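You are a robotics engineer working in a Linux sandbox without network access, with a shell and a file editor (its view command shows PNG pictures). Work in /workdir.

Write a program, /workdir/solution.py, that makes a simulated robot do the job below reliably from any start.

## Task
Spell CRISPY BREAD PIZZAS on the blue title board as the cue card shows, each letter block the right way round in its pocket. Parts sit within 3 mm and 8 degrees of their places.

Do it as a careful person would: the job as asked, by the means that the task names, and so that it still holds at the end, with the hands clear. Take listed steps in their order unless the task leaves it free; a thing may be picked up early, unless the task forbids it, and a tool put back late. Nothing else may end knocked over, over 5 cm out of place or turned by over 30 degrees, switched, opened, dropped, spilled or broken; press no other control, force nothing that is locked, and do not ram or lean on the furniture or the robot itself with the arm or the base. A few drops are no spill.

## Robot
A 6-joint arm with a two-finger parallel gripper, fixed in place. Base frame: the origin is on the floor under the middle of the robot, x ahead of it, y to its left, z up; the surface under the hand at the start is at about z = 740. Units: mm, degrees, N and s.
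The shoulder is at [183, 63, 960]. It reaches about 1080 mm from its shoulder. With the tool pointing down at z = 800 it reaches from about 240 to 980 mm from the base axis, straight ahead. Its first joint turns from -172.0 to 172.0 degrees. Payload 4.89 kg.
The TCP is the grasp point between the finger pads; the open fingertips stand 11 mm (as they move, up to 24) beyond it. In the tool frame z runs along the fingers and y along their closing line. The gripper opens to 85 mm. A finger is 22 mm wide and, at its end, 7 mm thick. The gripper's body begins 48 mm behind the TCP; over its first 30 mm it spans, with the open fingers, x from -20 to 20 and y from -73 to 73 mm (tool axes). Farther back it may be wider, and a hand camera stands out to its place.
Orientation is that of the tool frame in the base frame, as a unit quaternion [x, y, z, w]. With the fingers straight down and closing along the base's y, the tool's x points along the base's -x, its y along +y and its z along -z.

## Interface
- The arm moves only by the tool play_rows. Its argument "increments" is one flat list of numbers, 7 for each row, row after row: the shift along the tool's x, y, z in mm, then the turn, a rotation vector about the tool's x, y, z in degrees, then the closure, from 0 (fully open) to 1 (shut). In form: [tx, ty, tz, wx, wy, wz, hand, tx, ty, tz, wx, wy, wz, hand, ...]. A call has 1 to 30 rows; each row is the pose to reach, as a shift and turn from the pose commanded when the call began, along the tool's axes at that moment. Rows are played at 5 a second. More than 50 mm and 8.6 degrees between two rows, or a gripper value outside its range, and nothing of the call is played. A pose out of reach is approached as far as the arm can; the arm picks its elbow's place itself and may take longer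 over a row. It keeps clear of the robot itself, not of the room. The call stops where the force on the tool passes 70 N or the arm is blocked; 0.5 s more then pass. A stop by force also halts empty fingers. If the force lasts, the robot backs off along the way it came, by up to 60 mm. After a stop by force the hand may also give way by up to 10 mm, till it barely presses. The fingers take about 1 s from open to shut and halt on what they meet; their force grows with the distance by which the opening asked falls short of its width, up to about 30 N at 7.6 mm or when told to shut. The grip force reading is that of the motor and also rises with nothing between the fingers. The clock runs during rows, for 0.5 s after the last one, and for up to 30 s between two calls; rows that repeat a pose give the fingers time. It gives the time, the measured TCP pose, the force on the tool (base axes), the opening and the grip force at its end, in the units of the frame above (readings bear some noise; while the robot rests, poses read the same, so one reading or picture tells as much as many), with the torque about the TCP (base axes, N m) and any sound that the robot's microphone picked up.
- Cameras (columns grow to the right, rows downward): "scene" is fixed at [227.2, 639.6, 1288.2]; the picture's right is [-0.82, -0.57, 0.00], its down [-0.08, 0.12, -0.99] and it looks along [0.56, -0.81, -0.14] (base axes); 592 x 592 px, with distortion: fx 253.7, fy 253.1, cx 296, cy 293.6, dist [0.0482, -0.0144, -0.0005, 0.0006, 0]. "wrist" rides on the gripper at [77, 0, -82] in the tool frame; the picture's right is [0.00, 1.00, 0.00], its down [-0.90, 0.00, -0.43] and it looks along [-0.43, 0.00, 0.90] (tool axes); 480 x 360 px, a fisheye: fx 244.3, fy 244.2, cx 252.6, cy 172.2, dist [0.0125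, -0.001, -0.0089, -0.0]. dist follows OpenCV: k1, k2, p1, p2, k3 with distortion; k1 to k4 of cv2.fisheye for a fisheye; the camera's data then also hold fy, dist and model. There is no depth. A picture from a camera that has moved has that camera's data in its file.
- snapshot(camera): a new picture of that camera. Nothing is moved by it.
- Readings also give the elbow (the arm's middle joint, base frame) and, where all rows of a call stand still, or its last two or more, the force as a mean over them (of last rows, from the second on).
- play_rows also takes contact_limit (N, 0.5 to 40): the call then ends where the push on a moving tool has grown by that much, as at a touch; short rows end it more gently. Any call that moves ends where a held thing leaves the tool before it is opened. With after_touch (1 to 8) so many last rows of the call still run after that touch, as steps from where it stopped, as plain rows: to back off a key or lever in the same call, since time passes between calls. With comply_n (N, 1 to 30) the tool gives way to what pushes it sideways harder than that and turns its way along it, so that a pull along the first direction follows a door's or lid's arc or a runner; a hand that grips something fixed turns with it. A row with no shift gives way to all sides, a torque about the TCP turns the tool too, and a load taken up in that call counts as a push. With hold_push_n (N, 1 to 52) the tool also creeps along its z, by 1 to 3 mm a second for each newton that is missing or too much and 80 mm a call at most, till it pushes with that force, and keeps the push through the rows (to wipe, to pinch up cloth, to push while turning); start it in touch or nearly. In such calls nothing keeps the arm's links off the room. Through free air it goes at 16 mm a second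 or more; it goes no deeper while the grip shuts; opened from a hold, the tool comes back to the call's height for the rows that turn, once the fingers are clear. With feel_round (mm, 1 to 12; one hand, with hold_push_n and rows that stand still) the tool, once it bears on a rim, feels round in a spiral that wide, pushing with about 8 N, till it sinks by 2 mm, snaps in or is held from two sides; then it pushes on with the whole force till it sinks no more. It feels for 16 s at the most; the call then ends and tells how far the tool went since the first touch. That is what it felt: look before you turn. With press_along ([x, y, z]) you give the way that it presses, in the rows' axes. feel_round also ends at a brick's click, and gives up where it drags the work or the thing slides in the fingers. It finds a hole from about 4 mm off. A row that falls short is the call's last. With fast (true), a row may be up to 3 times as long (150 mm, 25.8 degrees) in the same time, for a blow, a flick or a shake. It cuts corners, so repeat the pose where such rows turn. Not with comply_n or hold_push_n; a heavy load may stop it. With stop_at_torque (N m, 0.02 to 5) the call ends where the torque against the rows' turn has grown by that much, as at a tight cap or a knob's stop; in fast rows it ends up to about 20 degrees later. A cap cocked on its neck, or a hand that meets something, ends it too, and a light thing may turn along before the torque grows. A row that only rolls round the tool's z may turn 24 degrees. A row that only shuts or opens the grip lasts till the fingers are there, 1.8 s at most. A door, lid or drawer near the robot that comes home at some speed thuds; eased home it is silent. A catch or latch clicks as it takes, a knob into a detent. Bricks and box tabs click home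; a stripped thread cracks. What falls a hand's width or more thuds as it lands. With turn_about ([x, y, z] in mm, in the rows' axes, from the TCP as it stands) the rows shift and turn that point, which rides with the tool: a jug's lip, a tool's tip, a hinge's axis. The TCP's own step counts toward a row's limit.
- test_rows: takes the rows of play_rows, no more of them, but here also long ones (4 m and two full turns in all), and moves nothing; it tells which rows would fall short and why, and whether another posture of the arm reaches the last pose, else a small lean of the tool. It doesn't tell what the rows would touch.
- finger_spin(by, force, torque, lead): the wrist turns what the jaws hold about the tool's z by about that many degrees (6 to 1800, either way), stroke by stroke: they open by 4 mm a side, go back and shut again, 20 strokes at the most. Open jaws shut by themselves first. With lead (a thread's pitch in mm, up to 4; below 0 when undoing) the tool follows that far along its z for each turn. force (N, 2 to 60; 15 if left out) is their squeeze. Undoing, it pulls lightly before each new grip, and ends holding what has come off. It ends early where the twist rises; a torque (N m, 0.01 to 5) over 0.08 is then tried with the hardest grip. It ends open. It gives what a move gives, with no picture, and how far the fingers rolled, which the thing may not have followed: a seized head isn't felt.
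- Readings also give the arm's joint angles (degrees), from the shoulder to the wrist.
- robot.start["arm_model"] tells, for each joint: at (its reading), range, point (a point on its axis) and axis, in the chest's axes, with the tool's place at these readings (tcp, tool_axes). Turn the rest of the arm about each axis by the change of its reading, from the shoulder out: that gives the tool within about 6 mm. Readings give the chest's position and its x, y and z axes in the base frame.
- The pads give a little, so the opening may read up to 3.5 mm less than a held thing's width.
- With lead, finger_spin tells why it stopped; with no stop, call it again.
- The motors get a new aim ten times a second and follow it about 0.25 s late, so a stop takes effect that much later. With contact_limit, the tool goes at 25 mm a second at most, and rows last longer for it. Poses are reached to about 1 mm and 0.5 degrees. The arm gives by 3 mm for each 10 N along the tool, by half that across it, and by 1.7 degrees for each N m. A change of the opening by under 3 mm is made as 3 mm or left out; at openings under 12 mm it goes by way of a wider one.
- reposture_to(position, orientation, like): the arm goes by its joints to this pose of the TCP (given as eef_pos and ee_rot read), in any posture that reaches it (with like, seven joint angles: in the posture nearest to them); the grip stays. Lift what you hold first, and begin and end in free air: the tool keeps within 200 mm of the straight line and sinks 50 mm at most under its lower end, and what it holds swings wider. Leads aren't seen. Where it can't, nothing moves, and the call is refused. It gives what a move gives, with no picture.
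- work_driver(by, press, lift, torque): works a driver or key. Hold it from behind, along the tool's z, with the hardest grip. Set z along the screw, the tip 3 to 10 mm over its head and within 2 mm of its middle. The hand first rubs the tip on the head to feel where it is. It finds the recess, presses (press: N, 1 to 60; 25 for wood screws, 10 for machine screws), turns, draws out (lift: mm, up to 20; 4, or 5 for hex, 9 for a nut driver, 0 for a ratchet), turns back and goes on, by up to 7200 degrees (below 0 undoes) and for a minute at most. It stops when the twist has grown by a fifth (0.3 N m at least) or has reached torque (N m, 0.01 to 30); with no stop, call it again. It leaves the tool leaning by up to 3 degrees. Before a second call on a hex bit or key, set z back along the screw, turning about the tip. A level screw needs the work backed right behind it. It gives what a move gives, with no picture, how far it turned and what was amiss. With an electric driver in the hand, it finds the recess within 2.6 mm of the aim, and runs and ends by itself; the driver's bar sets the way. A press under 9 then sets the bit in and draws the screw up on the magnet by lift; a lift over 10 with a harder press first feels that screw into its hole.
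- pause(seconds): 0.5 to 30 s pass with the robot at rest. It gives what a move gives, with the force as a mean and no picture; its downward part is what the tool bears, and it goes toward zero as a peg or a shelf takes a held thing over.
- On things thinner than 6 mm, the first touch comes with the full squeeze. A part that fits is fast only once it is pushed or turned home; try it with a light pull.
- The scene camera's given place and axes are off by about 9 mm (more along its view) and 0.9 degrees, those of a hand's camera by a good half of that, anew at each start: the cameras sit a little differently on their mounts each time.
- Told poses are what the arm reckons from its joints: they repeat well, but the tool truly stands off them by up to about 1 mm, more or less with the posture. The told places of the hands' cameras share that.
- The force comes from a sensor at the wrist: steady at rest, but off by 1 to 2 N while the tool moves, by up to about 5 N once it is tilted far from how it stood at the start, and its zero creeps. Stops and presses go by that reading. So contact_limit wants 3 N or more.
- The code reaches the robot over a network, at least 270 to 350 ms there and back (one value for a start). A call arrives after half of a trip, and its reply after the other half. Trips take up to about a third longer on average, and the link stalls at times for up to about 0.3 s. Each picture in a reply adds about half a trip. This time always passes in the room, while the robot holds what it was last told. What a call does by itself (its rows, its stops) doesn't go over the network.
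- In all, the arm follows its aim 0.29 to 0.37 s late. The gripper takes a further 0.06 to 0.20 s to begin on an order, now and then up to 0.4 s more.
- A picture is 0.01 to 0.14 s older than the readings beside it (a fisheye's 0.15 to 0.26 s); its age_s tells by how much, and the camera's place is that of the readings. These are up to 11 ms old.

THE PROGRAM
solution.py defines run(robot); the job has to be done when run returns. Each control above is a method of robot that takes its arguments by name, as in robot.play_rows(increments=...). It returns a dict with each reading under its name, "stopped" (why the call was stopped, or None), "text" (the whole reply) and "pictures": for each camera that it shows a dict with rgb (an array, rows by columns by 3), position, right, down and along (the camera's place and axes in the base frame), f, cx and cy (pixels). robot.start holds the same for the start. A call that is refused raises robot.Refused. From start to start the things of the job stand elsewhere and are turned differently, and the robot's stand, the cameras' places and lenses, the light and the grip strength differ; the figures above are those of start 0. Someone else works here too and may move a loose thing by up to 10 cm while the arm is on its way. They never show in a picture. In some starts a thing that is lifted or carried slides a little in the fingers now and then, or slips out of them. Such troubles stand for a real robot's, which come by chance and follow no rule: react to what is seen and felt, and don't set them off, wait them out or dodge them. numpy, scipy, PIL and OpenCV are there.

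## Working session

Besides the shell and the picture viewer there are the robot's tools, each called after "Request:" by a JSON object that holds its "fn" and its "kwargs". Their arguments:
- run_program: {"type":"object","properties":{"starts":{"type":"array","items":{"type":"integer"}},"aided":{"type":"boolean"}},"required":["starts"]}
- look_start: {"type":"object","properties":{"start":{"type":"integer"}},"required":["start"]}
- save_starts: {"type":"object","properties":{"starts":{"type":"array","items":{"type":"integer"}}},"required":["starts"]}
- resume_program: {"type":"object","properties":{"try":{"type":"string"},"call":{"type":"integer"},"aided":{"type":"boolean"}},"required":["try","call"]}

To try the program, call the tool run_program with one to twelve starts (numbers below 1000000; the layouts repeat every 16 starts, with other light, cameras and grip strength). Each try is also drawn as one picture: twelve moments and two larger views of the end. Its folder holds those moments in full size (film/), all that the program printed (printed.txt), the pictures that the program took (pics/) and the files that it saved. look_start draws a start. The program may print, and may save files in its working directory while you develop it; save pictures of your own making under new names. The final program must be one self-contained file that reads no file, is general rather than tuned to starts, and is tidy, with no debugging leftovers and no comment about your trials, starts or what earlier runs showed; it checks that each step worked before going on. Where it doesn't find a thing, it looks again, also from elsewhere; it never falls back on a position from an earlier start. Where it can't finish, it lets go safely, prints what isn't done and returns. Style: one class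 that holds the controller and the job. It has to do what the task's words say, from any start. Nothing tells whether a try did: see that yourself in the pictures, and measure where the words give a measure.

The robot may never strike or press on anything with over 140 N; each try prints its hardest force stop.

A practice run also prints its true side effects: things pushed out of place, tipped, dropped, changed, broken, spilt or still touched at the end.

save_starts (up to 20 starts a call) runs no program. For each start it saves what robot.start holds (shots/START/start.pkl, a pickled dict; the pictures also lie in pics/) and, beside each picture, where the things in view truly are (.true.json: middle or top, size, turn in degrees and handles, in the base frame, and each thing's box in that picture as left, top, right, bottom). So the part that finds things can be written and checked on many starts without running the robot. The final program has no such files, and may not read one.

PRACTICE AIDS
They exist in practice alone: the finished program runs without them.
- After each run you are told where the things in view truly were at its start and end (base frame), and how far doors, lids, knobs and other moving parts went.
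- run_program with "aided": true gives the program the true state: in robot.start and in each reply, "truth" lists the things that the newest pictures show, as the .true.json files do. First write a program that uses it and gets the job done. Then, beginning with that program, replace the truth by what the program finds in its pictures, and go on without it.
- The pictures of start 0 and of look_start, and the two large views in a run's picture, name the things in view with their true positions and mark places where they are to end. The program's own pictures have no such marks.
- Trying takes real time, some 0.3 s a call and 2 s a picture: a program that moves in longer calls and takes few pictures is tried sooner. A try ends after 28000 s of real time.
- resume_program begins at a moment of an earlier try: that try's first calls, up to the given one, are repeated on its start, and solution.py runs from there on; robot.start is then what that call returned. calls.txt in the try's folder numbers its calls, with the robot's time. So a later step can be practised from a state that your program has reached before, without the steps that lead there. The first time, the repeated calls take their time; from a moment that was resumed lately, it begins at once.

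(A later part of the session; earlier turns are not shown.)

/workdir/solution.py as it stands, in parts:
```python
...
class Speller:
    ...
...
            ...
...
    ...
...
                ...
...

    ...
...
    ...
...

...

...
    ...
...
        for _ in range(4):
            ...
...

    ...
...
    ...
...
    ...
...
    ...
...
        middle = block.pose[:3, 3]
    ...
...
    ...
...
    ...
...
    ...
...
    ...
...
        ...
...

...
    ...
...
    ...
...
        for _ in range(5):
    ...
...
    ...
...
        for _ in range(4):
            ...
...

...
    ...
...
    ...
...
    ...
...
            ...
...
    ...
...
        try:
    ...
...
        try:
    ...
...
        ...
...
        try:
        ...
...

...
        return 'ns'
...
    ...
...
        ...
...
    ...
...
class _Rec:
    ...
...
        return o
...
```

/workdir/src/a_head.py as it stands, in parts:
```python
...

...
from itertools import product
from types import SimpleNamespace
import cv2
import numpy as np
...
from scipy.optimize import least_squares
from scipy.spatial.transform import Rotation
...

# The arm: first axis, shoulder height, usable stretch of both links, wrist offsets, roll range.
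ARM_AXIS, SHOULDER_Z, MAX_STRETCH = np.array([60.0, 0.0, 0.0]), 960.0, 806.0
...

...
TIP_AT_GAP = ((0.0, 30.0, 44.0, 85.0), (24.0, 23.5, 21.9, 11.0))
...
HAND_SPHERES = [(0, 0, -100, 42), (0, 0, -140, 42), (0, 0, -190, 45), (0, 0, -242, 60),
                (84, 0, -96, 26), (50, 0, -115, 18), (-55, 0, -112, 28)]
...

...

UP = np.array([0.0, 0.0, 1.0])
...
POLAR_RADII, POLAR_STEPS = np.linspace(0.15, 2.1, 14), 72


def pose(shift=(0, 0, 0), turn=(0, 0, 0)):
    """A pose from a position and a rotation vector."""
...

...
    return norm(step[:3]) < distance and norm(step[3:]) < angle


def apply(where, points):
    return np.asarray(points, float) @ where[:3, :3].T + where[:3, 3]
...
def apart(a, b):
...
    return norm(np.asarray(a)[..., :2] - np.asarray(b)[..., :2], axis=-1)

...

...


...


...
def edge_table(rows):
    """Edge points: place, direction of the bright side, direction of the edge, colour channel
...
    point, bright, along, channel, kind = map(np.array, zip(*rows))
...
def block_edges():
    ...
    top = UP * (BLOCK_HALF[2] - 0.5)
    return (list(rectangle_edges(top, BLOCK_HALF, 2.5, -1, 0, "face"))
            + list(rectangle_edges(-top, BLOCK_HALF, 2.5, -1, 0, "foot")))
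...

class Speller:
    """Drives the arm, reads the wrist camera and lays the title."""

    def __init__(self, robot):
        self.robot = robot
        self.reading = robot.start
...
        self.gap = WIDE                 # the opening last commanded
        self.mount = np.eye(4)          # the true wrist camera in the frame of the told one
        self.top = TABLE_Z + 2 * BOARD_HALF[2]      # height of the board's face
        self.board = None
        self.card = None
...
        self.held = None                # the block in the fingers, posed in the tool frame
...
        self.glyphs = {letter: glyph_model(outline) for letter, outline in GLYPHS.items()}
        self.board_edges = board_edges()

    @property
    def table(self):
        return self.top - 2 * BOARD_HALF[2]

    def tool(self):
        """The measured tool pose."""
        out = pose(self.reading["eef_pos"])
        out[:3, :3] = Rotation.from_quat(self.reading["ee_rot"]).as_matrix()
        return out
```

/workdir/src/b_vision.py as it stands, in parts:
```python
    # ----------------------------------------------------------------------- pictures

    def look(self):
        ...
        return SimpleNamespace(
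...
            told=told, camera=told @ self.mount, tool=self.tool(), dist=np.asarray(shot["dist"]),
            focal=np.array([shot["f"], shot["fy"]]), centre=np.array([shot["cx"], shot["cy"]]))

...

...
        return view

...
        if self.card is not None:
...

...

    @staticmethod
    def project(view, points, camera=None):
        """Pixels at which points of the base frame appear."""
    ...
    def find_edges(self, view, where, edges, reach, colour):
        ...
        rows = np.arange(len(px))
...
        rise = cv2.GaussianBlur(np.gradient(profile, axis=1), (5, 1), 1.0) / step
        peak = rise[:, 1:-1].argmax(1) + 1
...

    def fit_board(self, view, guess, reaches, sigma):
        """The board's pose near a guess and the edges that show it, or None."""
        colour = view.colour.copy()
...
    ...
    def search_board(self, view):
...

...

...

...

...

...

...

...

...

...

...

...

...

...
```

```bash
cd /workdir && python3 - <<'E'
s=open('src/a_head.py').read()
a=s.index('# The arm: first axis'); b=s.index('def pose(')
s=s[:a]+'''# The arm: first axis, shoulder height, usable stretch of both links, wrist offsets, roll range.
ARM_AXIS, SHOULDER_Z, MAX_STRETCH = np.array([60.0, 0.0, 0.0]), 960.0, 806.0
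WRIST_SIDE, WRIST_LINK, WRIST_TO_TCP, WRIST_RADIUS, MAX_ROLL = 133.0, 100.0, 242.0, 60.0, 166.0

# The hand: its openings, how far the fingertips pass the TCP at an opening, a finger's section
# as (outward from the pad, back from the tip), and spheres round body and camera as (x, y, z, r).
WIDE, AROUND, SNUG, SQUEEZE = 85.2, 44.0, 37.0, 18.0
TIP_AT_GAP = ((0.0, 30.0, 44.0, 85.0), (24.0, 23.5, 21.9, 11.0))
FINGER_SECTION = [(0, 0), (7, 0), (0, 7), (7.5, 7), (0, 15), (8, 15), (0, 25), (10, 25), (0, 37),
                  (16, 37), (30, 55), (40, 75)]
HAND_SPHERES = [(0, 0, -100, 42), (0, 0, -140, 42), (0, 0, -190, 45), (0, 0, -242, 60),
                (84, 0, -96, 26), (50, 0, -115, 18), (-55, 0, -112, 28)]
MAX_TILT = 52.0

# Heights over the board's face: a carried block's underside, empty fingertips, and the TCP for
# a close look, a search and an overview.
CARRY, PASS, CLOSE_LOOK, SEARCH_LOOK, OVERVIEW = 24.0, 40.0, 62.0, 130.0, 340.0
TOUCH, SEAT_PUSH = 4.5, 7.0         # forces that end a guarded descent
NUDGES = [(0, 0), (0, 0), (1.2, 0), (-1.2, 0), (0, 1.2), (0, -1.2)]
MAX_STEPS, MAX_SETBACKS = 200, 40

UP = np.array([0.0, 0.0, 1.0])
UNKNOWN, BLUE, WARM = 0, 1, 2       # colours in a picture; wood, trays and blocks are warm
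BARE, LEAD, COVERED = 1, 2, 3       # cells of the table's chart; trays and letters are leads
CHART_CELL = 6.0
INK = 0.15                          # redness from which a pixel belongs to a letter
POLAR_RADII, POLAR_STEPS = np.linspace(0.15, 2.1, 14), 72


'''+s[b:]
s=s.replace('''def corners(where, half=BLOCK_HALF):
    return apply(where, np.array(list(product((-1, 1), repeat=3))) * half)
''','''def lattice(where, half=BLOCK_HALF):
    """Corners of a box and the middles of its edges and faces."""
    return apply(where, np.array(list(product((-1, 0, 1), repeat=3))) * half)


def underside(where):
    """Height of a block's lowest corner."""
    return lattice(where)[:, 2].min()
''')
s=s.replace('''def apply(where, points):''','''def is_near(a, b, distance, angle):
    step = between(a, b)
    return np.linalg.norm(step[:3]) < distance and np.linalg.norm(step[3:]) < angle


def apply(where, points):''')
s=s.replace('''    """Level distance between two points."""
    return float(np.hypot(a[0] - b[0], a[1] - b[1]))''','''    """Level distance between points."""
    return np.linalg.norm(np.asarray(a)[..., :2] - np.asarray(b)[..., :2], axis=-1)''')
a=s.index('class Speller:')
s=s[:a]+'''class Speller:
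    """Drives the arm, reads the wrist camera and lays the title."""

    def __init__(self, robot):
        self.robot = robot
        self.reading = robot.start
        self.aim = self.tool()          # where the last command should have left the tool
        self.gap = WIDE                 # the opening last commanded
        self.mount = np.eye(4)          # the true wrist camera in the frame of the told one
        self.top = TABLE_Z + 2 * BOARD_HALF[2]      # height of the board's face
        self.board = None
        self.card = None
        self.wood = None                # tint and redness of the table
        self.filled = set()             # pockets in which the right block was seen seated
        self.blocks = []                # loose blocks: letter (None if hidden) and pose
        self.held = None                # the block in the fingers, posed in the tool frame
        self.lost = None                # where a block last went missing
        self.failed_grips = []          # tool poses at which a grip came to nothing
        self.cells = grid(np.arange(200, 1300, CHART_CELL), np.arange(-900, 900, CHART_CELL), TABLE_Z)
        self.chart = np.zeros(self.cells.shape[:2], np.uint8)
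        self.glyphs = {letter: glyph_model(outline) for letter, outline in GLYPHS.items()}
        self.board_edges = board_edges()

    @property
    def table(self):
        return self.top - 2 * BOARD_HALF[2]

    def tool(self):
        """The measured tool pose."""
        out = pose(self.reading["eef_pos"])
        out[:3, :3] = Rotation.from_quat(self.reading["ee_rot"]).as_matrix()
        return out

'''
s=s.replace('from itertools import product','from collections import Counter\nfrom itertools import product')
s=s.replace('import numpy as np\n','import numpy as np\nfrom numpy.linalg import inv, norm\n')
s=s.replace('np.linalg.inv(','inv(').replace('np.linalg.norm(','norm(')
open('src/a_head.py','w').write(s)

s=open('src/b_vision.py').read()
s=s.replace('np.linalg.inv(','inv(').replace('np.linalg.norm(','norm(')
s=s.replace('''rgb=rgb, colour=colour, redness=(red - 2 * green + blue) / (red + 50) * (red > blue),
            told''','''rgb=rgb, tint=tint, colour=colour, redness=(red - 2 * green + blue) / (red + 50) * (red > blue),
            told''')
s=s.replace('''    @staticmethod
    def project(''','''    def observe(self, tipped_near=None):
        """Take a picture and learn from it about the held block, the board, the table and the blocks.

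        Blocks that do not lie face up are read only round the point tipped_near."""
        view = self.look()
        view.shows_held = self.held is not None and self.measure_held(view)
        self.black_out(view)
        view.shows_board = self.board_distance(view.tool[:3, 3]) < 50 and self.track_board(view)
        self.note_ground(view)
        self.note_blocks(view, tipped_near)
        return view

    def black_out(self, view):
        """Remove the held block and the cue card's panel from a picture."""
        shapes = [self.silhouette(view, view.tool @ self.held.pose)] if self.held else []
        if self.card is not None:
            angle = np.linspace(0, 2 * np.pi, 80)
            ring = np.clip(1.5 * np.c_[np.cos(angle), np.sin(angle), 0 * angle], -1, 1)
            px = self.project(view, apply(self.card, ring * np.r_[CARD_PANEL_HALF + 6, 0]))
            shapes.append(px.round().astype(np.int32))
        for image, shape in product((view.rgb, view.redness, view.colour), shapes):
            cv2.fillPoly(image, [shape], 0)

    def silhouette(self, view, block_pose):
        px = self.project(view, lattice(block_pose, BLOCK_HALF + 1.0))
        return cv2.convexHull(px.round().astype(np.int32))

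    @staticmethod
    def project(''')
a=s.index('    def unhidden_colours'); b=s.index('        where, seen = self.fit(view, guess')
s=s[:a]+'''    def fit_board(self, view, guess, reaches, sigma):
        """The board's pose near a guess and the edges that show it, or None."""
        colour = view.colour.copy()
        for where in [b.pose for b in self.blocks] + [self.seat(i, guess) for i in self.filled]:
            if norm(where[:3, 3] - guess[:3, 3]) < 200:
                cv2.fillConvexPoly(colour, self.silhouette(view, where), UNKNOWN)
'''+s[b:]
s=s.replace('self.sample(view, self.unhidden_colours(view, []), plane','self.sample(view, view.colour, plane')
a=s.index('    def track_board'); b=s.index('    def fit_card')
s=s[:a]+'''    def track_board(self, view):
        """Update the board's pose from a picture; False if the picture does not show the board."""
        fit = (self.fit_board(view, self.board, (3, 2, 1.5), (2, 2, 0.7, 0.15, 0.15, 1))
               or self.search_board(view))
        if fit is not None:
            self.put_board(fit[0])
        return fit is not None

    def put_board(self, where):
        """Record the board's pose; if it has moved, what was known of loose blocks on it is void."""
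        before, self.board = self.board, pose([*where[:2, 3], self.top], UP * heading(where[:3, 0]))
        if before is not None and not is_near(before, self.board, 6, 3):
            self.blocks = [b for b in self.blocks if not self.on_board(b)
                           and box_distance(b.pose[:3, 3], before, BOARD_HALF * (1, 1, 9)) > 0]

'''+s[b:]
a=s.index('    def on_board'); 
s=s[:a]+'''    def on_board(self, block):
        return self.board_distance(block.pose[:3, 3]) < 8

    def seat(self, index, board=None):
        """The pose of a block that sits in a pocket."""
        _, x, y = POCKETS[index]
        return (self.board if board is None else board) @ pose([x, y, BLOCK_HALF[2] - POCKET_DEPTH])

    def sits_in(self, block, index):
        error = between(self.seat(index), block.pose)
        return (block.letter == POCKETS[index][0] and np.hypot(*error[:2]) < 2.6
                and abs(error[2]) < 2.6 and np.abs(error[3:]).max() < 6)

    def open_pockets(self, letter=None):
        return [i for i, pocket in enumerate(POCKETS)
                if i not in self.filled and letter in (None, pocket[0])]

    # -------------------------------------------------------------------------- table

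    def note_ground(self, view):
        """Chart which parts of the table a picture shows bare and which may bear blocks."""
        px = self.project(view, self.cells)
        colour = lookup(view.colour, px, cv2.INTER_NEAREST)
        tint, redness = (lookup(cv2.blur(image, (3, 3)), px) for image in (view.tint, view.redness))
        if self.wood is None:
            round_board = (colour == WARM) & (np.abs(self.board_distance(self.cells) - 70) < 50)
            if round_board.sum() < 50:
                return
            self.wood = np.percentile(tint[round_board], 65), np.percentile(redness[round_board], 35)
        kind = np.select([colour == BLUE, redness > self.wood[1] + 0.05, tint < self.wood[0] + 0.05],
                         [COVERED, LEAD, BARE], COVERED)
        eye = view.camera[:3, 3]
        seen = (colour != UNKNOWN) & (apart(self.cells, eye) < 1.7 * (eye[2] - self.table))
        self.chart[seen] = kind[seen]

    def over_table(self):
        """Which cells of the chart lie well inside the part of the table that has been seen."""
        bare = cv2.morphologyEx(np.uint8(self.chart == BARE), cv2.MORPH_OPEN, np.ones((5, 5)))
        inside = np.zeros_like(bare)
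        if bare.any():
            cv2.fillConvexPoly(inside, cv2.convexHull(cv2.findNonZero(bare)), 1)
        return (cv2.erode(inside, np.ones((7, 7))) > 0) & (apart(self.cells, ARM_AXIS) < 1120)

    def free_spots(self, near):
        """A few bare places on the table within easy reach, the nearest first."""
        bare = cv2.medianBlur(np.uint8(self.chart == BARE), 3)
        room = cv2.distanceTransform(bare, cv2.DIST_L2, 3) * CHART_CELL
        good = ((room > 42) & (np.abs(apart(self.cells, ARM_AXIS) - 560) < 190)
                & (self.board_distance(self.cells) > 60))
        for block in self.blocks:
            good &= apart(self.cells, block.pose[:3, 3]) > 75
        points, spots = self.cells[good], []
        while len(points) and len(spots) < 4:
            spots.append(points[(apart(points, near) - 2 * np.minimum(room[good], 70)[:len(points)] * 0).argmin()])
            points = points[apart(points, spots[-1]) > 70]
        return spots

    def floors_at(self, view, point):
        """The heights at which a block may rest at a point."""
        if self.board_distance(point) < 0:
            return np.array([self.top - POCKET_DEPTH, self.top])
        angle = np.linspace(0, 2 * np.pi, 24)
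        ring = np.c_[point[0] + 27 * np.cos(angle), point[1] + 27 * np.sin(angle), 0 * angle + self.table]
        redness = self.sample(view, view.redness, ring)[self.sample(view, view.tint, ring) < -0.05]
        on_tray = len(redness) == 0 or self.wood is None or np.median(redness) > self.wood[1] + 0.045
        return np.array([self.table + TRAY_FLOOR * on_tray])

    # ------------------------------------------------------------------------- blocks

    def red_marks(self, view):
        """The blobs of ink in a picture that are large enough to read: mask, pixel and rough place."""
        count, labels, stats, middles = cv2.connectedComponentsWithStats(np.uint8(view.redness > INK))
        marks = []
        for i in range(1, count):
            place = self.cast(view, middles[i], UP * self.top)
            scale = view.focal[0] / norm(place - view.camera[:3, 3])
            if scale > 0.8 and 12 < stats[i, cv2.CC_STAT_AREA] / scale ** 2 < 900:
                marks.append(SimpleNamespace(mask=labels == i, px=middles[i], place=place))
        return marks

'''+s[s.index('    def read_mark'):]
s=s.replace('points[(apart(points, near) - 2 * np.minimum(room[good], 70)[:len(points)] * 0).argmin()]','points[apart(points, near).argmin()]')
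s=s.replace('''        outline = (seen.fits & (seen.kind != "ink")).sum()
        if match < 0.88 or outline < 10 or not self.table - 8 < corners(where)[:, 2].min() < self.top + 40:
            return None
''','''        outline = (seen.fits & (seen.kind != "ink")).sum()
        hidden = np.percentile(face[..., 0], 4) < 0.5 * np.median(face[..., 0])
        if match < 0.88 or outline < 10 or hidden or not self.table - 8 < underside(where) < self.top + 45:
            return None
''')
s=s.replace('middle[2] < self.top + 60','middle[2] < self.top + 70')
a=s.index('    def settle')
s=s[:a]+'''    def settle(self, view, block):
        """Refit a block that lies flat at the height of the table, a tray, a pocket or the board."""
        middle = block.pose[:3, 3]
        heights = self.floors_at(view, middle) + BLOCK_HALF[2]
        height = heights[np.abs(heights - middle[2]).argmin()]
        distance = norm(middle - view.camera[:3, 3])
        if tilt(block.pose[:3, 2]) < distance / 26 and abs(height - middle[2]) < distance / 40:
            place = self.cast(view, self.project(view, middle), UP * height)
            block.pose = self.fit(view, frame(place, block.pose[:3, 0], UP), self.glyphs[block.letter].edges,
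                                  (1.5,), (9, 9, 0.1, 0.05, 0.05, 9))[0]

    def note_blocks(self, view, tipped_near):
        """Read the blocks in a picture; view.loose and view.seated tell what it showed."""
        tipped = [pose(turn=UP * yaw)[:3, :3] @ pose(turn=(0, angle, 0))[:3, 2]
                  for angle, step in ((30, 45), (60, 30), (90, 20)) for yaw in range(0, 360, step)]
        read, view.loose, view.seated = [], [], set()
        for mark in self.red_marks(view):
            block = self.read_mark(view, mark, [UP])
            if block is None and tipped_near is not None and apart(mark.place, tipped_near) < 130:
                block = self.read_mark(view, mark, tipped)
            if block is not None and not self.overlaps(block, read):
                self.settle(view, block)
                if view.shows_board or not self.on_board(block):
                    read.append(block)
        seats = np.array([self.seat(i)[:3, 3] for i in range(len(POCKETS))])
        for block in read:
            distances = norm(seats - block.pose[:3, 3], axis=1)
            index = int(distances.argmin())
            if self.sits_in(block, index) and norm(seats[index] - view.camera[:3, 3]) < 185:
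                view.seated.add(index)
            elif index not in self.filled or distances[index] > 11:
                view.loose.append(block)
        self.filled |= view.seated
        self.blocks = view.loose + [old for old in self.blocks
                                    if not self.overlaps(old, read) and not self.is_gone(view, old)]

    @staticmethod
    def overlaps(block, others):
        return any(norm(block.pose[:3, 3] - other.pose[:3, 3]) < 16 for other in others)

    def is_gone(self, view, block):
        """Whether a picture clearly shows no letter where a known block should show one."""
        eye, side = view.camera[:3, 3] - block.pose[:3, 3], np.linspace(-13, 13, 14)
        if block.letter is None or norm(eye) > 280 or np.dot(unit(eye), block.pose[:3, 2]) < 0.6:
            return False
        px = self.project(view, apply(block.pose, grid(side, side, BLOCK_HALF[2])))
        clear = lookup(view.colour, px, cv2.INTER_NEAREST) != UNKNOWN
        return clear.mean() > 0.9 and lookup(view.redness, px).max() < 0.9 * INK

    def note_blank(self, view, near, reach):
        """Find a block near a point that hides its letter, lying face down or on its side."""
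        pale, side = cv2.GaussianBlur(view.rgb.min(2), (0, 0), 0.7), np.arange(-reach - 24, reach + 25, 2.0)
        guesses = []
        for yaw, depth in product(range(0, 180, 10), (15, 9)):
            points = apply(pose([*near[:2], self.top], UP * yaw), grid(side, side))
            patch = self.sample(view, pale, points)
            inside = cv2.erode(patch, np.ones((depth - 2, 13)))
            strips = cv2.blur(patch, (11, 1)), cv2.blur(patch, (1, depth - 4))
            outside = np.max([np.roll(strips[axis], sign * (half // 2 + 3), axis)
                              for axis, half in enumerate((depth, 15)) for sign in (-1, 1)], 0)
            contrast = (inside - outside) / (inside + 30) * (apart(points, near) < reach)
            contrast[self.sample(view, view.tint, points) > 0.03] = 0
            best = np.unravel_index(contrast.argmax(), contrast.shape)
            guesses.append((contrast[best], yaw, depth, points[best]))
        for contrast, yaw, depth, point in sorted(guesses, key=lambda guess: -guess[0])[:4]:
            block = self.fit_blank(view, point, yaw, depth) if contrast > 0.04 else None
            if block is not None and not self.overlaps(block, [b for b in self.blocks if b.letter]):
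                self.blocks = [block] + [old for old in self.blocks if not self.overlaps(old, [block])]
                return block
        return None

    def fit_blank(self, view, point, yaw, depth):
        """Pose a block by a plain upper face that reaches depth to either side of its long axis."""
        half_height = BLOCK_HALF[1:].sum() - depth
        height = self.floors_at(view, point).mean() + 2 * half_height
        place = self.cast(view, self.project(view, point), UP * height)
        edges = edge_table(rectangle_edges(np.zeros(3), (BLOCK_HALF[0], depth), 1.5, -1, 3, "face"))
        face, seen = self.fit(view, pose(place, UP * yaw), edges, (4, 2.5, 1.5), (9, 9, 2, 1, 1, 9))
        if seen.fits.sum() < 0.7 * len(edges.point):
            return None
        away = np.dot(face[:3, 1], place - view.camera[:3, 3]) > 0
        turn = 180 if depth > half_height else -90 if away else 90
        return SimpleNamespace(letter=None, pose=face @ pose(-UP * half_height, (turn, 0, 0)))

    def measure_held(self, view):
        """Update the pose of the held block in the tool frame; False if it cannot be read."""
        expected = view.tool @ self.held.pose
        face = apply(expected, UP * BLOCK_HALF[2])
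        px = self.project(view, face)
        normals = [apply(pose(turn=view.tool[:3, 1] * angle), expected[:3, 2])
                   for angle in (0, -15, 15, -30, 30)]
        for mark in sorted(self.red_marks(view), key=lambda mark: norm(mark.px - px))[:2]:
            mark.place = self.cast(view, mark.px, face, expected[:3, 2])
            block = self.read_mark(view, mark, normals) if norm(mark.px - px) < 50 else None
            if block is None or norm(block.pose[:3, 3] - expected[:3, 3]) > 22:
                continue
            where = block.pose
            if block.letter in TWO_WAY_LETTERS and np.dot(where[:3, 0], expected[:3, 0]) < -0.5:
                where = where @ pose(turn=UP * 180)
            if np.dot(where[:3, 2], expected[:3, 2]) > np.cos(np.radians(3.5)):
                where = self.fit(view, frame(where[:3, 3], where[:3, 0], expected[:3, 2]),
                                 self.glyphs[block.letter].edges, (1.5,), (3, 3, 3, 0.2, 0.2, 3))[0]
            self.held = SimpleNamespace(letter=block.letter, pose=inv(view.tool) @ where)
            return True
        return False

'''
s=s.replace('''        profile = sum(lookup(view.rgb, line + along[:, None] * s, cv2.INTER_CUBIC)
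                      for s in (-1, 0, 1))[rows, :, edges.channel]
''','''        profile = sum(lookup(view.rgb, line + along[:, None] * s, cv2.INTER_CUBIC) for s in (-1, 0, 1))
        profile = np.dstack([profile, profile.min(2)])[rows, :, edges.channel]
''')
open('src/b_vision.py','w').write(s)
s=open('src/a_head.py').read()
s=s.replace('''    """Edge points: place, direction of the bright side, direction of the edge, colour channel,
    and kind."""''','''    """Edge points: place, direction of the bright side, direction of the edge, colour channel
    (3 is the darkest of the three) and kind."""''')
s=s.replace('rectangle_edges(top, BLOCK_HALF, 2.5, -1, 0, "face")','rectangle_edges(top, BLOCK_HALF, 2.5, -1, 0, "face")')
open('src/a_head.py','w').write(s)
E
cat > src/c_motion.py <<'E'
    # -------------------------------------------------------------- reach and clearance

    @staticmethod
    def arm(tool):
        """How the arm stands for a tool pose: stretch, last joint's roll and its zero, wrist housings."""
        z = tool[:3, 2]
        wrist = tool[:3, 3] - WRIST_TO_TCP * z - ARM_AXIS
        radius = np.hypot(*wrist[:2])
        swing = np.arctan2(wrist[1], wrist[0]) - np.arcsin(WRIST_SIDE / max(radius, WRIST_SIDE))
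        side = np.array([-np.sin(swing), np.cos(swing), 0.0])
        zero = unit(np.cross(side, z))
        corner = wrist + WRIST_LINK * zero
        forearm = corner - WRIST_SIDE * side
        return SimpleNamespace(
            radius=radius, stretch=norm(forearm - UP * SHOULDER_Z), zero=zero,
            roll=np.degrees(np.arctan2(np.dot(np.cross(zero, tool[:3, 0]), z), np.dot(zero, tool[:3, 0]))),
            housings=ARM_AXIS + np.array([corner, forearm]))

    def reaches(self, tool, slack=0.0):
        arm = self.arm(tool)
        return (arm.stretch <= MAX_STRETCH + slack and abs(arm.roll) <= MAX_ROLL + slack
                and arm.radius > 260 - 10 * slack)

    def leaned(self, tool, pivot, limit=45):
        """The pose, leaned about a point just as far as the arm needs to stretch out to it."""
        axis = unit(np.cross(tool[:3, 3] - ARM_AXIS, UP))
        for angle in range(limit + 1):
            out = pose(pivot, axis * angle) @ pose(-pivot) @ tool
            if self.arm(out).stretch <= MAX_STRETCH:
                break
        return out

    def hand(self, tool, gap, grip=None):
        """Spheres (x, y, z, radius) that stand for the hand, the wrist and a block held by grip."""
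        gap = max(gap, 2 * BLOCK_HALF[0])
        tip = np.interp(gap, *TIP_AT_GAP)
        spheres = np.array(HAND_SPHERES + [(x, side * (gap / 2 + out), tip - back, 0)
                                           for out, back in FINGER_SECTION for side in (-1, 1)
                                           for x in (-11, -5.5, 0, 5.5, 11)], float)
        if grip is not None:
            spheres = np.vstack([spheres, np.pad(lattice(grip), ((0, 0), (0, 1)))])
        spheres[:, :3] = apply(tool, spheres[:, :3])
        return np.vstack([spheres, np.c_[self.arm(tool).housings, [WRIST_RADIUS] * 2]])

    def clearance(self, tool, gap, grip=None, target=None):
        """The least distance of the hand from the table and all known things but the target block."""
        spheres = self.hand(tool, gap, grip)
        floor = self.table + TRAY_FLOOR
        if target is not None:
            floor = np.clip(underside(target.pose), self.table, floor)
        blocks = [b.pose for b in self.blocks if b is not target] + [self.seat(i) for i in self.filled]
        boxes = [(where, BLOCK_HALF) for where in blocks if norm(where[:3, 3] - tool[:3, 3]) < 190]
        if self.board is not None:
            boxes.append((raised(self.board, -BOARD_HALF[2]), BOARD_HALF))
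        if self.card is not None:
            boxes.append((self.card, CARD_HALF + 8))
        distances = [spheres[:, 2] - floor] + [box_distance(spheres[:, :3], *box) for box in boxes]
        return (np.min(distances, 0) - spheres[:, 3]).min()

    def lifted(self, tool, extra=0.0, grip=None):
        """The pose raised, if need be, to the height at which the hand travels."""
        grip = self.held.pose if self.held else grip
        spheres = self.hand(tool, AROUND, grip)
        height = self.top + extra + (PASS if grip is None else CARRY)
        return raised(tool, max(0.0, height - (spheres[:, 2] - spheres[:, 3]).min()))

    # ------------------------------------------------------------------------- motion

    def play(self, poses, contact_limit=None):
        """Move through poses. True if a touch ended a guarded move; any other stop is a setback."""
        guard = {} if contact_limit is None else {"contact_limit": contact_limit}
        for first in range(0, len(poses), 20):
            part = poses[first:first + 20]
            rows = [[*between(self.aim, where), 1 - self.gap / WIDE] for where in part]
            self.reading = self.robot.play_rows(increments=np.ravel(rows).tolist(), **guard)
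            stopped, tool = self.reading["stopped"], self.tool()
            offset = 0.3 * between(part[-1], tool)
            self.aim = tool if stopped else part[-1] @ pose(offset[:3], offset[3:])
            if self.held and (self.reading["finger_gap"] < 24 or "left the tool" in str(stopped)):
                self.held, self.lost = None, tool[:3, 3]
                raise RuntimeError("a block slipped out of the fingers")
            if stopped and guard:
                return True
            if stopped or not is_near(part[-1], tool, 8, 4):
                raise RuntimeError(f"a move fell short: {stopped}")
        return False

    def path(self, start, end):
        """Rows from one pose to another; the wrist rolls the way that its range allows."""
        if is_near(start, end, 0.5, 0.3):
            return []
        rolls = self.arm(start).roll, self.arm(end).roll
        count = int(norm(end[:3, 3] - start[:3, 3]) / (25 if self.held else 42)) + 1
        while True:
            poses = []
            for share in np.arange(1, count + 1) / count:
                mix = (1 - share) * start + share * end
                mix[:3, 2] = unit(mix[:3, 2])
                poses.append(frame(mix[:3, 3], self.arm(mix).zero, mix[:3, 2])
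                             @ pose(turn=UP * np.interp(share, (0, 1), rolls)))
            turn = max(norm(between(a, b)[3:]) for a, b in zip([start] + poses, poses))
            needed = np.ceil(max(count * turn, abs(rolls[1] - rolls[0]) / 2) / 7.6)
            if needed <= count:
                return poses
            count = int(needed)

    def travel(self, target, gap=None):
        """Go to a pose in free air: up, across on the first route that is clear, and down."""
        if gap is not None and not self.held:
            self.gap = gap
        grip = self.held.pose if self.held else None
        routes = []
        for extra, inward in product((0, 40, 220), (0, 140)):
            ends = [self.lifted(where, extra) for where in (self.aim, target)]
            ends = [where if self.reaches(where, 4) else self.leaned(where, where[:3, 3]) for where in ends]
            detour = [pose(unit(ARM_AXIS - where[:3, 3] * (1, 1, 0)) * inward) @ where for where in ends]
            stops = [self.aim, ends[0], *detour, ends[1], target]
            legs = [self.path(a, b) for a, b in zip(stops, stops[1:])]
            room = min((self.clearance(where, self.gap, grip) if self.reaches(where, 6) else -50
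                        for leg in legs[1:] for where in leg), default=50)
            routes.append((room, sum(legs, [])))
            if room > 5:
                break
        room, poses = max(routes, key=lambda route: route[0])
        if room < -8:
            raise RuntimeError("no clear way leads there")
        self.play(poses + [target])

    def rise(self):
        """Go straight up to travelling height."""
        poses = self.path(self.aim, self.lifted(self.aim))
        self.play(poses)

    def descend(self, target, contact_limit):
        """Come down on a pose from straight above; the height over it at which a touch ended that."""
        above = raised(target, max(0.0, self.aim[2, 3] - target[2, 3]))
        if not is_near(self.aim, above, 8, 6):
            self.travel(self.lifted(target))
        height = max(0.0, self.aim[2, 3] - target[2, 3])
        heights = np.r_[np.arange(height, 12, -4.5), np.arange(min(height, 10), 0, -2.0), 0.0]
        if self.play([raised(target, h) for h in heights], contact_limit):
            return self.tool()[2, 3] - target[2, 3]
        return None

    def set_gap(self, gap):
        self.gap = gap
        self.play([self.aim])

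    def go_look(self, point, height, yaw, gap=WIDE):
        """Bring the camera over a point, facing as near to the direction yaw as there is room for."""
        point = np.r_[point[:2], self.top]
        grip = self.held.pose if self.held else None
        for back, turn in product((0, 50, 120), sorted(range(-180, 180, 15), key=abs)):
            spot = point + UP * (height + back / 2) + unit(ARM_AXIS - point * (1, 1, 0)) * back
            tool = self.leaned(pointing_down(spot, yaw + turn), point)
            if self.reaches(tool) and self.clearance(tool, gap, grip) > 8:
                return self.travel(tool, gap)
        raise RuntimeError("there is no room for a look")

    def facing(self, tool=None):
        """The direction in which the camera faces."""
        return heading(-(self.aim if tool is None else tool)[:3, 0])

E
cat > src/d_job.py <<'E'
    # ---------------------------------------------------------------- getting ready

    def find_board(self):
        """Look for the board near where it last was, and then from all over the table."""
        lookouts = [((x, y), OVERVIEW) for x, y in ((600, 0), (550, -320), (550, 320), (420, 0), (720, -150))]
        if self.board is not None:
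            lookouts.insert(0, (self.board[:2, 3], SEARCH_LOOK))
        for point, height in lookouts:
            self.go_look(point, height, 0)
            view = self.look()
            self.black_out(view)
            fit = self.search_board(view)
            if fit is not None:
                return self.put_board(fit[0])
        raise RuntimeError("the title board is not in sight")

    def go_overview(self, yaw=0, aside=0):
        x, y = self.board[:2, 3]
        self.go_look((min(x - 60, 700), y + aside), OVERVIEW, yaw)

    def find_card(self):
        """Find the cue card, which the hand has to keep clear of."""
        for yaw in (0, 25, -25):
            self.go_overview(yaw)
            if self.fit_card(self.look()):
                return

    def view_board(self, height, yaw):
        """A picture of the board with the edges found in it, or None."""
        self.go_look(self.board[:3, 3], height, yaw)
        view = self.look()
        self.black_out(view)
        fit = self.search_board(view)
        if fit is None:
            return None
        self.put_board(fit[0])
        return view, fit[1]

    def adjust_mount(self, shots):
        """Solve for the camera's mount and the board's pose; False if the pictures disagree."""
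        def board(x):
            return pose([x[6], x[7], self.top], UP * x[8])

        def misfits(x):
            return [self.misfit(view, board(x), seen, view.told @ pose(x[:3], x[3:6]))[seen.fits]
                    for view, seen in shots]

        if None in shots:
            return False
        start = np.r_[between(np.eye(4), self.mount), self.board[:2, 3], heading(self.board[:3, 0])]
        x = least_squares(lambda x: np.concatenate(misfits(x) + [x[:3] / 20, x[3:6] / 2]), start,
                          loss="soft_l1", f_scale=0.3).x
        if max(np.median(np.abs(errors)) for errors in misfits(x)) > 0.8:
            return False
        self.mount, self.board = pose(x[:3], x[3:6]), board(x)
        return True

    def touch_board(self):
        """Feel the height of the board's face beside its short row of pockets."""
        gap = 2 * BLOCK_HALF[0]
        spots = [apply(self.board, (side * (BOARD_HALF[0] - 18), ROW_Y[1], 0)) for side in (-1, 1)]
        for spot, turn in product(sorted(spots, key=norm), (0, 180)):
            tool = pointing_down(spot + UP * np.interp(gap, *TIP_AT_GAP), heading(self.board[:3, 0]) + turn)
            tool = self.leaned(raised(tool, PASS), spot + UP * PASS)
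            if self.reaches(tool) and self.clearance(raised(tool, 12 - PASS), gap) > 5:
                self.travel(tool, gap)
                touched = self.descend(raised(tool, -PASS - 12), TOUCH) is not None
                if touched:
                    self.top = self.hand(self.tool(), gap)[:, 2].min()
                self.rise()
                return touched
        return False

    def calibrate(self):
        """Find how the camera sits on the hand from pictures of the board and a touch on it."""
        for _ in range(4):
            top = self.top
            shots = [self.view_board(height, yaw) for height, yaw in ((150, 0), (110, 70), (110, -70))]
            if (self.adjust_mount(shots) and self.touch_board()
                    and self.adjust_mount(shots + [self.view_board(CLOSE_LOOK, 0)])):
                return
            self.top = top
            self.find_board()
        raise RuntimeError("the camera could not be calibrated on the board")

    # ------------------------------------------------------------------ finding blocks

    def missing(self):
        """How many of the blocks that are still needed have no known place."""
        known = Counter(block.letter for block in self.blocks + [self.held] if block)
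        needed = Counter(POCKETS[i][0] for i in self.open_pockets())
        return max(0, sum((needed - known).values()) - known[None])

    def search_places(self):
        """Places and camera directions from which to look for missing blocks, the likeliest first."""
        if self.lost is not None:
            facing = self.facing()
            yield from ((self.lost, facing + turn) for turn in (0, 120, -120))
            yield self.board[:3, 3], 0
        for yaw, aside in ((0, 0), (-40, -200), (40, 200)):
            self.go_overview(yaw, aside)
            if not aside:
                self.fit_card(self.look())
            self.observe()
            leads = np.float32((self.chart == LEAD) & self.over_table())
            for _ in range(10):
                if leads.sum() < 2:
                    break
                point = self.cells.reshape(-1, 3)[cv2.GaussianBlur(leads, (0, 0), 9).argmax()]
                leads[apart(self.cells, point) < 110] = 0
                yield point, yaw
            if not aside:
                yield self.board[:3, 3], 0
            if not aside and self.lost is not None:
                table = self.cells[self.over_table()]
                for angle in np.radians(range(0, 360, 60)) if len(table) else ():
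                    wanted = self.lost + 150 * np.array([np.cos(angle), np.sin(angle), 0])
                    yield table[apart(table, wanted).argmin()], 0

    def search(self):
        """Look round until every block that is still needed has been seen."""
        for count, (point, yaw) in enumerate(self.search_places()):
            try:
                self.go_look(point, SEARCH_LOOK - 30 * (self.lost is not None), yaw)
            except RuntimeError:
                self.rise()
                continue
            view = self.observe(tipped_near=point)
            if self.missing() and self.lost is not None and count >= 2:
                self.note_blank(view, point, 130)
            if not self.missing():
                return True
        return False

    def look_closely(self, block, yaw):
        """The block as a close look shows it, or None if it is no longer loose at that place."""
        middle = block.pose[:3, 3]
        for turn in (0, 60, -60):
            self.go_look(middle, CLOSE_LOOK, yaw + turn, AROUND)
            view = self.observe(tipped_near=middle)
            for seen in view.loose:
                if self.overlaps(seen, [block]):
                    return seen
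            blank = self.note_blank(view, middle, 20) if block.letter is None else None
            if blank is not None:
                return blank
            if all(known is not block for known in self.blocks):
                break
        self.blocks = [known for known in self.blocks if known is not block]
        self.lost = middle
        return None

    # ------------------------------------------------------------------ planning grips

    def insertion(self, grip, index):
        """The tool pose that seats a block held by grip, or None if there is no room or reach."""
        seat = self.seat(index)
        if any(box_distance(lattice(seat), b.pose, BLOCK_HALF).min() < 1 for b in self.blocks
               if apart(b.pose[:3, 3], seat[:3, 3]) > 6):
            return None
        hover = raised(seat, POCKET_DEPTH + CARRY)
        tool = self.leaned(hover @ inv(grip), apply(hover, -UP * BLOCK_HALF[2]), 24)
        if not self.reaches(tool) or abs(grip[1, 1]) < 0.9:
            return None
        tool = raised(tool, self.top - POCKET_DEPTH - underside(tool @ grip))
        return tool if self.clearance(raised(tool, 2.5), SNUG) > 0 else None

    def resting_place(self, grip, spots, max_turn=180):
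        """The pose in which a block held by grip can be put on the table, face up if possible."""
        closing = inv(grip)[:3, 1]
        axis = np.eye(3)[np.abs(closing).argmax()]
        for turn in (angle for angle in (0, 90, -90, 180) if abs(angle) <= max_turn):
            lying = pose(turn=axis * turn)
            if tilt(-(lying @ inv(grip))[:3, 2]) > MAX_TILT:
                continue
            for spot, yaw in product(spots, sorted(range(-180, 180, 30), key=abs)):
                rest = pose([*spot[:2], self.table - underside(lying)],
                            UP * (heading(self.board[:3, 0]) + yaw)) @ lying
                tool = rest @ inv(grip)
                if (self.reaches(tool, -6) and self.reaches(self.lifted(tool, grip=grip))
                        and self.clearance(tool, AROUND, target=SimpleNamespace(pose=rest)) > 1):
                    return rest
        return None

    def grips(self, block):
        """Every way to come at a block from above, the most upright and deepest first."""
        stances = [(0, block.pose)]
        if 5 < tilt(block.pose[:3, 2]) < 35:
            stances.append((12, frame(block.pose[:3, 3], block.pose[:3, 0], UP)))
        options = []
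        for (cost, stance), side, pitch in product(stances, (180, 0, 90, 270), range(-180, 180, 5)):
            hand = pose(turn=UP * side) @ pose(turn=(0, 180 + pitch, 0))
            axes = (stance @ hand)[:3, :3]
            if tilt(-axes[:, 2]) > MAX_TILT or abs(axes[2, 1]) > 0.6:
                continue
            for depth, gap in product((0.5, -1.5, -3.5, -5.5), (AROUND, SNUG)):
                place = hand @ pose(UP * (depth - np.interp(2 * BLOCK_HALF[0], *TIP_AT_GAP)))
                options.append(SimpleNamespace(
                    tool=stance @ place, grip=inv(place), gap=gap, side=side, pitch=abs(pitch),
                    cost=cost + 0.6 * tilt(-axes[:, 2]) + 0.5 * abs(pitch) - 3 * depth + AROUND - gap))
        return sorted(options, key=lambda option: option.cost)

    def plan_grip(self, block):
        """The best grip on a block: one that can seat it, else one that can lay it out better."""
        pockets = self.open_pockets(block.letter) if block.letter else []
        spots = self.free_spots(block.pose[:3, 3])
        options = [option for option in self.grips(block)
                   if not any(is_near(option.tool, failed, 6, 12) for failed in self.failed_grips)]
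        for option in options:
            option.room = None
        for margin, max_turn in [*product((2.0, 0.3), (None, 0, 90)), *product((0.3, -2.5), (0, 90, 180))]:
            for option in options:
                if max_turn is None and (option.side % 180 or option.pitch > 20):
                    continue
                if option.pitch > (max_turn or 0) + MAX_TILT:
                    continue
                if option.room is None:
                    reached = self.reaches(option.tool) and self.reaches(self.lifted(option.tool), 2)
                    option.room = self.clearance(option.tool, option.gap, target=block) if reached else -99
                if option.room < margin:
                    continue
                if (any(self.insertion(option.grip, i) is not None for i in pockets) if max_turn is None
                        else self.resting_place(option.grip, spots, max_turn) is not None):
                    return option
        return None

    # ------------------------------------------------------------------- moving blocks

    def pick(self, block, plan):
        """Look at a block closely, grip it and lift it."""
        block = self.look_closely(block, self.facing(plan.tool))
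        plan = self.plan_grip(block) if block is not None else None
        if plan is None:
            return
        if plan.gap != self.gap:
            self.set_gap(plan.gap)
        early = self.descend(plan.tool, TOUCH)
        if early is None or early < 3:
            self.set_gap(SQUEEZE)
            if abs(self.reading["finger_gap"] - 2 * BLOCK_HALF[0]) < 3.5:
                self.blocks = [known for known in self.blocks if known is not block]
                grip = inv(self.tool()) @ plan.tool @ plan.grip
                self.held = SimpleNamespace(letter=block.letter, pose=pose(grip[:3, 3] * (1, 0, 1)))
                self.held.pose[:3, :3] = plan.grip[:3, :3]
                return self.rise()
            self.set_gap(plan.gap)
        self.failed_grips.append(plan.tool)
        raise RuntimeError(f"the grip on block {block.letter} failed")

    def release(self, gap):
        """Open the fingers and lift them clear; the block is noted where it was let go."""
        block = SimpleNamespace(letter=self.held.letter, pose=self.tool() @ self.held.pose)
        self.held = None
        self.blocks.append(block)
        self.set_gap(gap)
        self.rise()
        return block

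    def choose_pocket(self):
        """An open pocket for the held block and the tool pose that seats it there."""
        for index in self.open_pockets(self.held.letter) if self.held.letter else ():
            tool = self.insertion(self.held.pose, index)
            if tool is not None:
                return index, tool
        return None, None

    def hover(self):
        """Hold the block over its pocket until a picture confirms both; None if that cannot be."""
        for _ in range(5):
            index, tool = self.choose_pocket()
            if index is None:
                break
            self.travel(raised(tool, POCKET_DEPTH + CARRY))
            view = self.observe()
            if not view.shows_board:
                self.find_board()
            elif not view.shows_held:
                break
            else:
                index, aimed = self.choose_pocket()
                if index is not None and is_near(tool, aimed, 8, 6):
                    return index, aimed
        return None, None

    def deliver(self):
        """Seat the held block in its pocket, or else lay it out on the table for a new grip."""
        for nudge in NUDGES:
            index, tool = self.hover()
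            if index is None:
                break
            self.descend(pose(self.board[:3, :2] @ nudge) @ raised(tool, -2.5), SEAT_PUSH)
            if underside(self.tool() @ self.held.pose) < self.top - POCKET_DEPTH / 2:
                self.release(SNUG)
                if index not in self.observe(tipped_near=tool[:3, 3]).seated:
                    self.check_pocket(index)
                return
            self.rise()
        self.set_down()

    def set_down(self):
        """Put the held block on a free spot of the table."""
        for _ in range(4):
            rest = self.resting_place(self.held.pose, self.free_spots(self.aim[:3, 3]))
            if rest is None:
                break
            before = rest @ inv(self.held.pose)
            self.travel(self.lifted(before))
            self.observe()
            tool = rest @ inv(self.held.pose)
            if not is_near(before, tool, 8, 6) or self.clearance(self.lifted(tool, -30), AROUND) < 0:
                continue
            height = self.descend(raised(tool, -10), TOUCH)
            if height is not None and height < 22:
                self.release(AROUND)
                return
            self.rise()
            self.chart[apart(self.cells, rest[:3, 3]) < 30] = COVERED
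        raise RuntimeError("there is no place to put a block down")

    def check_pocket(self, index):
        """Look closely at a pocket; the pockets that the picture shows rightly filled."""
        middle = self.seat(index)[:3, 3]
        for turn in (0, 90):
            self.go_look(middle, CLOSE_LOOK, heading(self.board[:3, 0]) + 180 + turn)
            self.filled.discard(index)
            view = self.observe(tipped_near=middle)
            if not view.shows_board:
                self.find_board()
            elif index in view.seated:
                return view.seated
            middle = self.seat(index)[:3, 3]
        self.lost = middle
        return set()

    # ------------------------------------------------------------------------- the job

    def next_block(self):
        """The block to move next and a grip for it: strays first, then the title in reading order."""
        needed = [POCKETS[i][0] for i in self.open_pockets()]
        strays = [b for b in self.blocks if b.letter is None or self.on_board(b)]
        wanted = sorted((b for b in self.blocks if b.letter in needed),
                        key=lambda b: (needed.index(b.letter), apart(b.pose[:3, 3], self.aim[:3, 3])))
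        for block in strays + wanted:
            plan = self.plan_grip(block)
            if plan is not None:
                return block, plan
        return None, None

    def inspect(self):
        """Look at every pocket once more; True if the whole title stands."""
        unchecked = set(self.filled)
        while unchecked:
            index = min(unchecked)
            unchecked -= self.check_pocket(index) | {index}
        return not self.open_pockets()

    def spell(self):
        """Take one step after another until the title stands, recovering from setbacks."""
        setbacks = given_up = 0
        for _ in range(MAX_STEPS):
            try:
                if self.held:
                    self.deliver()
                    continue
                if self.missing() > given_up and not self.search():
                    given_up = self.missing()
                block, plan = self.next_block()
                if block is not None:
                    self.pick(block, plan)
                elif not self.open_pockets():
                    if self.inspect():
                        return
                else:
                    setbacks += MAX_SETBACKS // 3
                    given_up, self.failed_grips, self.blocks = 0, [], []
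            except (RuntimeError, self.robot.Refused) as setback:
                print("Setback:", setback)
                setbacks += 1
                self.back_off()
            if setbacks >= MAX_SETBACKS:
                return

    def back_off(self):
        """Get the hand clear after a setback."""
        try:
            self.rise()
        except (RuntimeError, self.robot.Refused) as setback:
            print("Setback:", setback)

    def let_go(self):
        """Put down a block that is still held, on a free spot or else right below."""
        try:
            self.set_down()
        except RuntimeError:
            if self.held:
                self.descend(raised(self.aim, self.table - underside(self.aim @ self.held.pose) - 3), TOUCH)
                self.release(SNUG)

    def run(self):
        try:
            self.find_board()
            self.find_card()
            self.calibrate()
            self.spell()
        except (RuntimeError, self.robot.Refused) as trouble:
            print("Stopped:", trouble)
        try:
            if self.held:
                self.let_go()
            self.rise()
            if self.board is not None:
                self.go_overview()
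        except (RuntimeError, self.robot.Refused) as trouble:
            print("Could not park the arm:", trouble)
        empty = [f"{POCKETS[i][0]} (pocket {i + 1})" for i in self.open_pockets()]
        print("Not done: " + ", ".join(empty) if empty else "The title is laid.")


def run(robot):
    Speller(robot).run()
E
cat > dev_tail.py <<'E'


# ---- development wrapper
import pickle as _pk, time as _tm, functools as _ft
_LOG = open('log.txt', 'w'); _REC = []; _depth = [0]
np.set_printoptions(precision=1, suppress=True, linewidth=200)
def _log(*a): print('  ' * _depth[0], *a, file=_LOG, flush=True)
def _fmt(v):
    if isinstance(v, np.ndarray) and v.shape == (4, 4): return 'P(%s y%.1f t%.1f)' % (v[:3, 3], heading(v[:3, 0]), min(tilt(v[:3, 2]), 999))
    if isinstance(v, SimpleNamespace):
        if hasattr(v, 'rgb'): return 'view(board=%s held=%s seated=%s loose=%s)' % (v.shows_board, v.shows_held, sorted(v.seated), ''.join(b.letter for b in v.loose)) if hasattr(v, 'loose') else 'view'
        if hasattr(v, 'letter'): return '%s:%s' % (v.letter, _fmt(v.pose))
        if hasattr(v, 'pitch'): return 'grip(side %d pitch %d gap %d z %.1f room %.1f)' % (v.side, v.pitch, v.gap, norm(v.grip[:3, 3]), v.room)
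        return 'ns'
    if isinstance(v, (tuple, list)): return '(' + ', '.join(map(_fmt, v[:4])) + ')'
    return '%.1f' % v if isinstance(v, float) else str(v)
def _wrap(name):
    f = getattr(Speller, name)
    @_ft.wraps(f)
    def g(self, *a, **k):
        big = name in _BIG
        if big: _log('>', name, _fmt(a))
        _depth[0] += big
        try: r = f(self, *a, **k)
        except BaseException as e:
            _depth[0] -= big; _log('!', name, repr(e)); raise
        _depth[0] -= big
        x = ''
        if name == 'observe':
            x = 'pic %d call %d' % (self.robot.pics, len(_REC))
            if self.held: x += ' held %s %s' % (self.held.letter, between(pose([0, 0, 23], [0, 180, 0]) @ pose(turn=UP * 180 * (self.held.pose[1, 1] < 0)), self.held.pose))
            if r.shows_board: x += ' board ' + _fmt(self.board)
        if name == 'adjust_mount': x = '%s %s' % (between(np.eye(4), self.mount), _fmt(self.board))
        if name == 'touch_board': x = 'top %.2f' % self.top
        if name == 'fit_card': x = _fmt(self.card)
        if name == 'descend': x = 'err %s F %s' % (self.tool()[:3, 3] - a[0][:3, 3], self.reading['ft_force'])
        if not big or r is not None: _log(name, '->', _fmt(r), x)
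        return r
    setattr(Speller, name, g)
_BIG = 'find_board calibrate search pick deliver set_down check_pocket inspect'.split()
for _n in _BIG + 'observe adjust_mount touch_board fit_card descend note_blank look_closely plan_grip release'.split(): _wrap(_n)
class _Rec:
    def __init__(s, r): s.r = r; s.start = r.start; s.Refused = r.Refused; s.pics = 0
    def play_rows(s, **k):
        o = s.r.play_rows(**k); _REC.append(('play', k, {a: b for a, b in o.items() if a not in ('pictures', 'text')}))
        if o['stopped'] and 'as much as was asked' not in o['stopped']: _log('STOP', len(_REC), o['stopped'], o['eef_pos'], o['ft_force'], o['finger_gap'])
        return o
    def snapshot(s, **k):
        o = s.r.snapshot(**k); s.pics += 1; p = dict(o['pictures']['wrist']); p.pop('rgb')
        _REC.append(('snap', s.pics, dict(pictures=dict(wrist=p), truth=o.get('truth')))); return o
def run(robot):
    t = _tm.process_time(); sp = Speller(_Rec(robot))
    try: DEV(sp)
    finally:
        _log('cpu', round(_tm.process_time() - t), 'sim', sp.reading['time_s'], 'calls', len(_REC), 'pics', sp.robot.pics)
        _pk.dump(({k: v for k, v in robot.start.items() if k != 'pictures'}, _REC), open('rec.pkl', 'wb'))
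def DEV(sp): sp.run()
E
cat > build.sh <<'E'
#!/bin/bash
cd /workdir
cat src/[a-d]_*.py > solution.py
for f in "$@"; do cat $f >> solution.py; done
python3 -m py_compile solution.py && wc -l solution.py
E
chmod +x build.sh; ./build.sh dev_tail.py; python3 -m pyflakes solution.py 2>&1 | head; ls runs/005_start1/pics | head -8; head -5 runs/005_start1/calls.txt
```

```text
1392 solution.py
python3.13: No module named pyflakes
000_scene.json
000_scene.png
000_wrist.json
000_wrist.png
029_wrist.json
029_wrist.png
033_wrist.json
033_wrist.png
1 3.4 s play_rows
2 6.8 s play_rows
3 8.2 s play_rows
4 9.5 s play_rows
5 10.8 s play_rows
```

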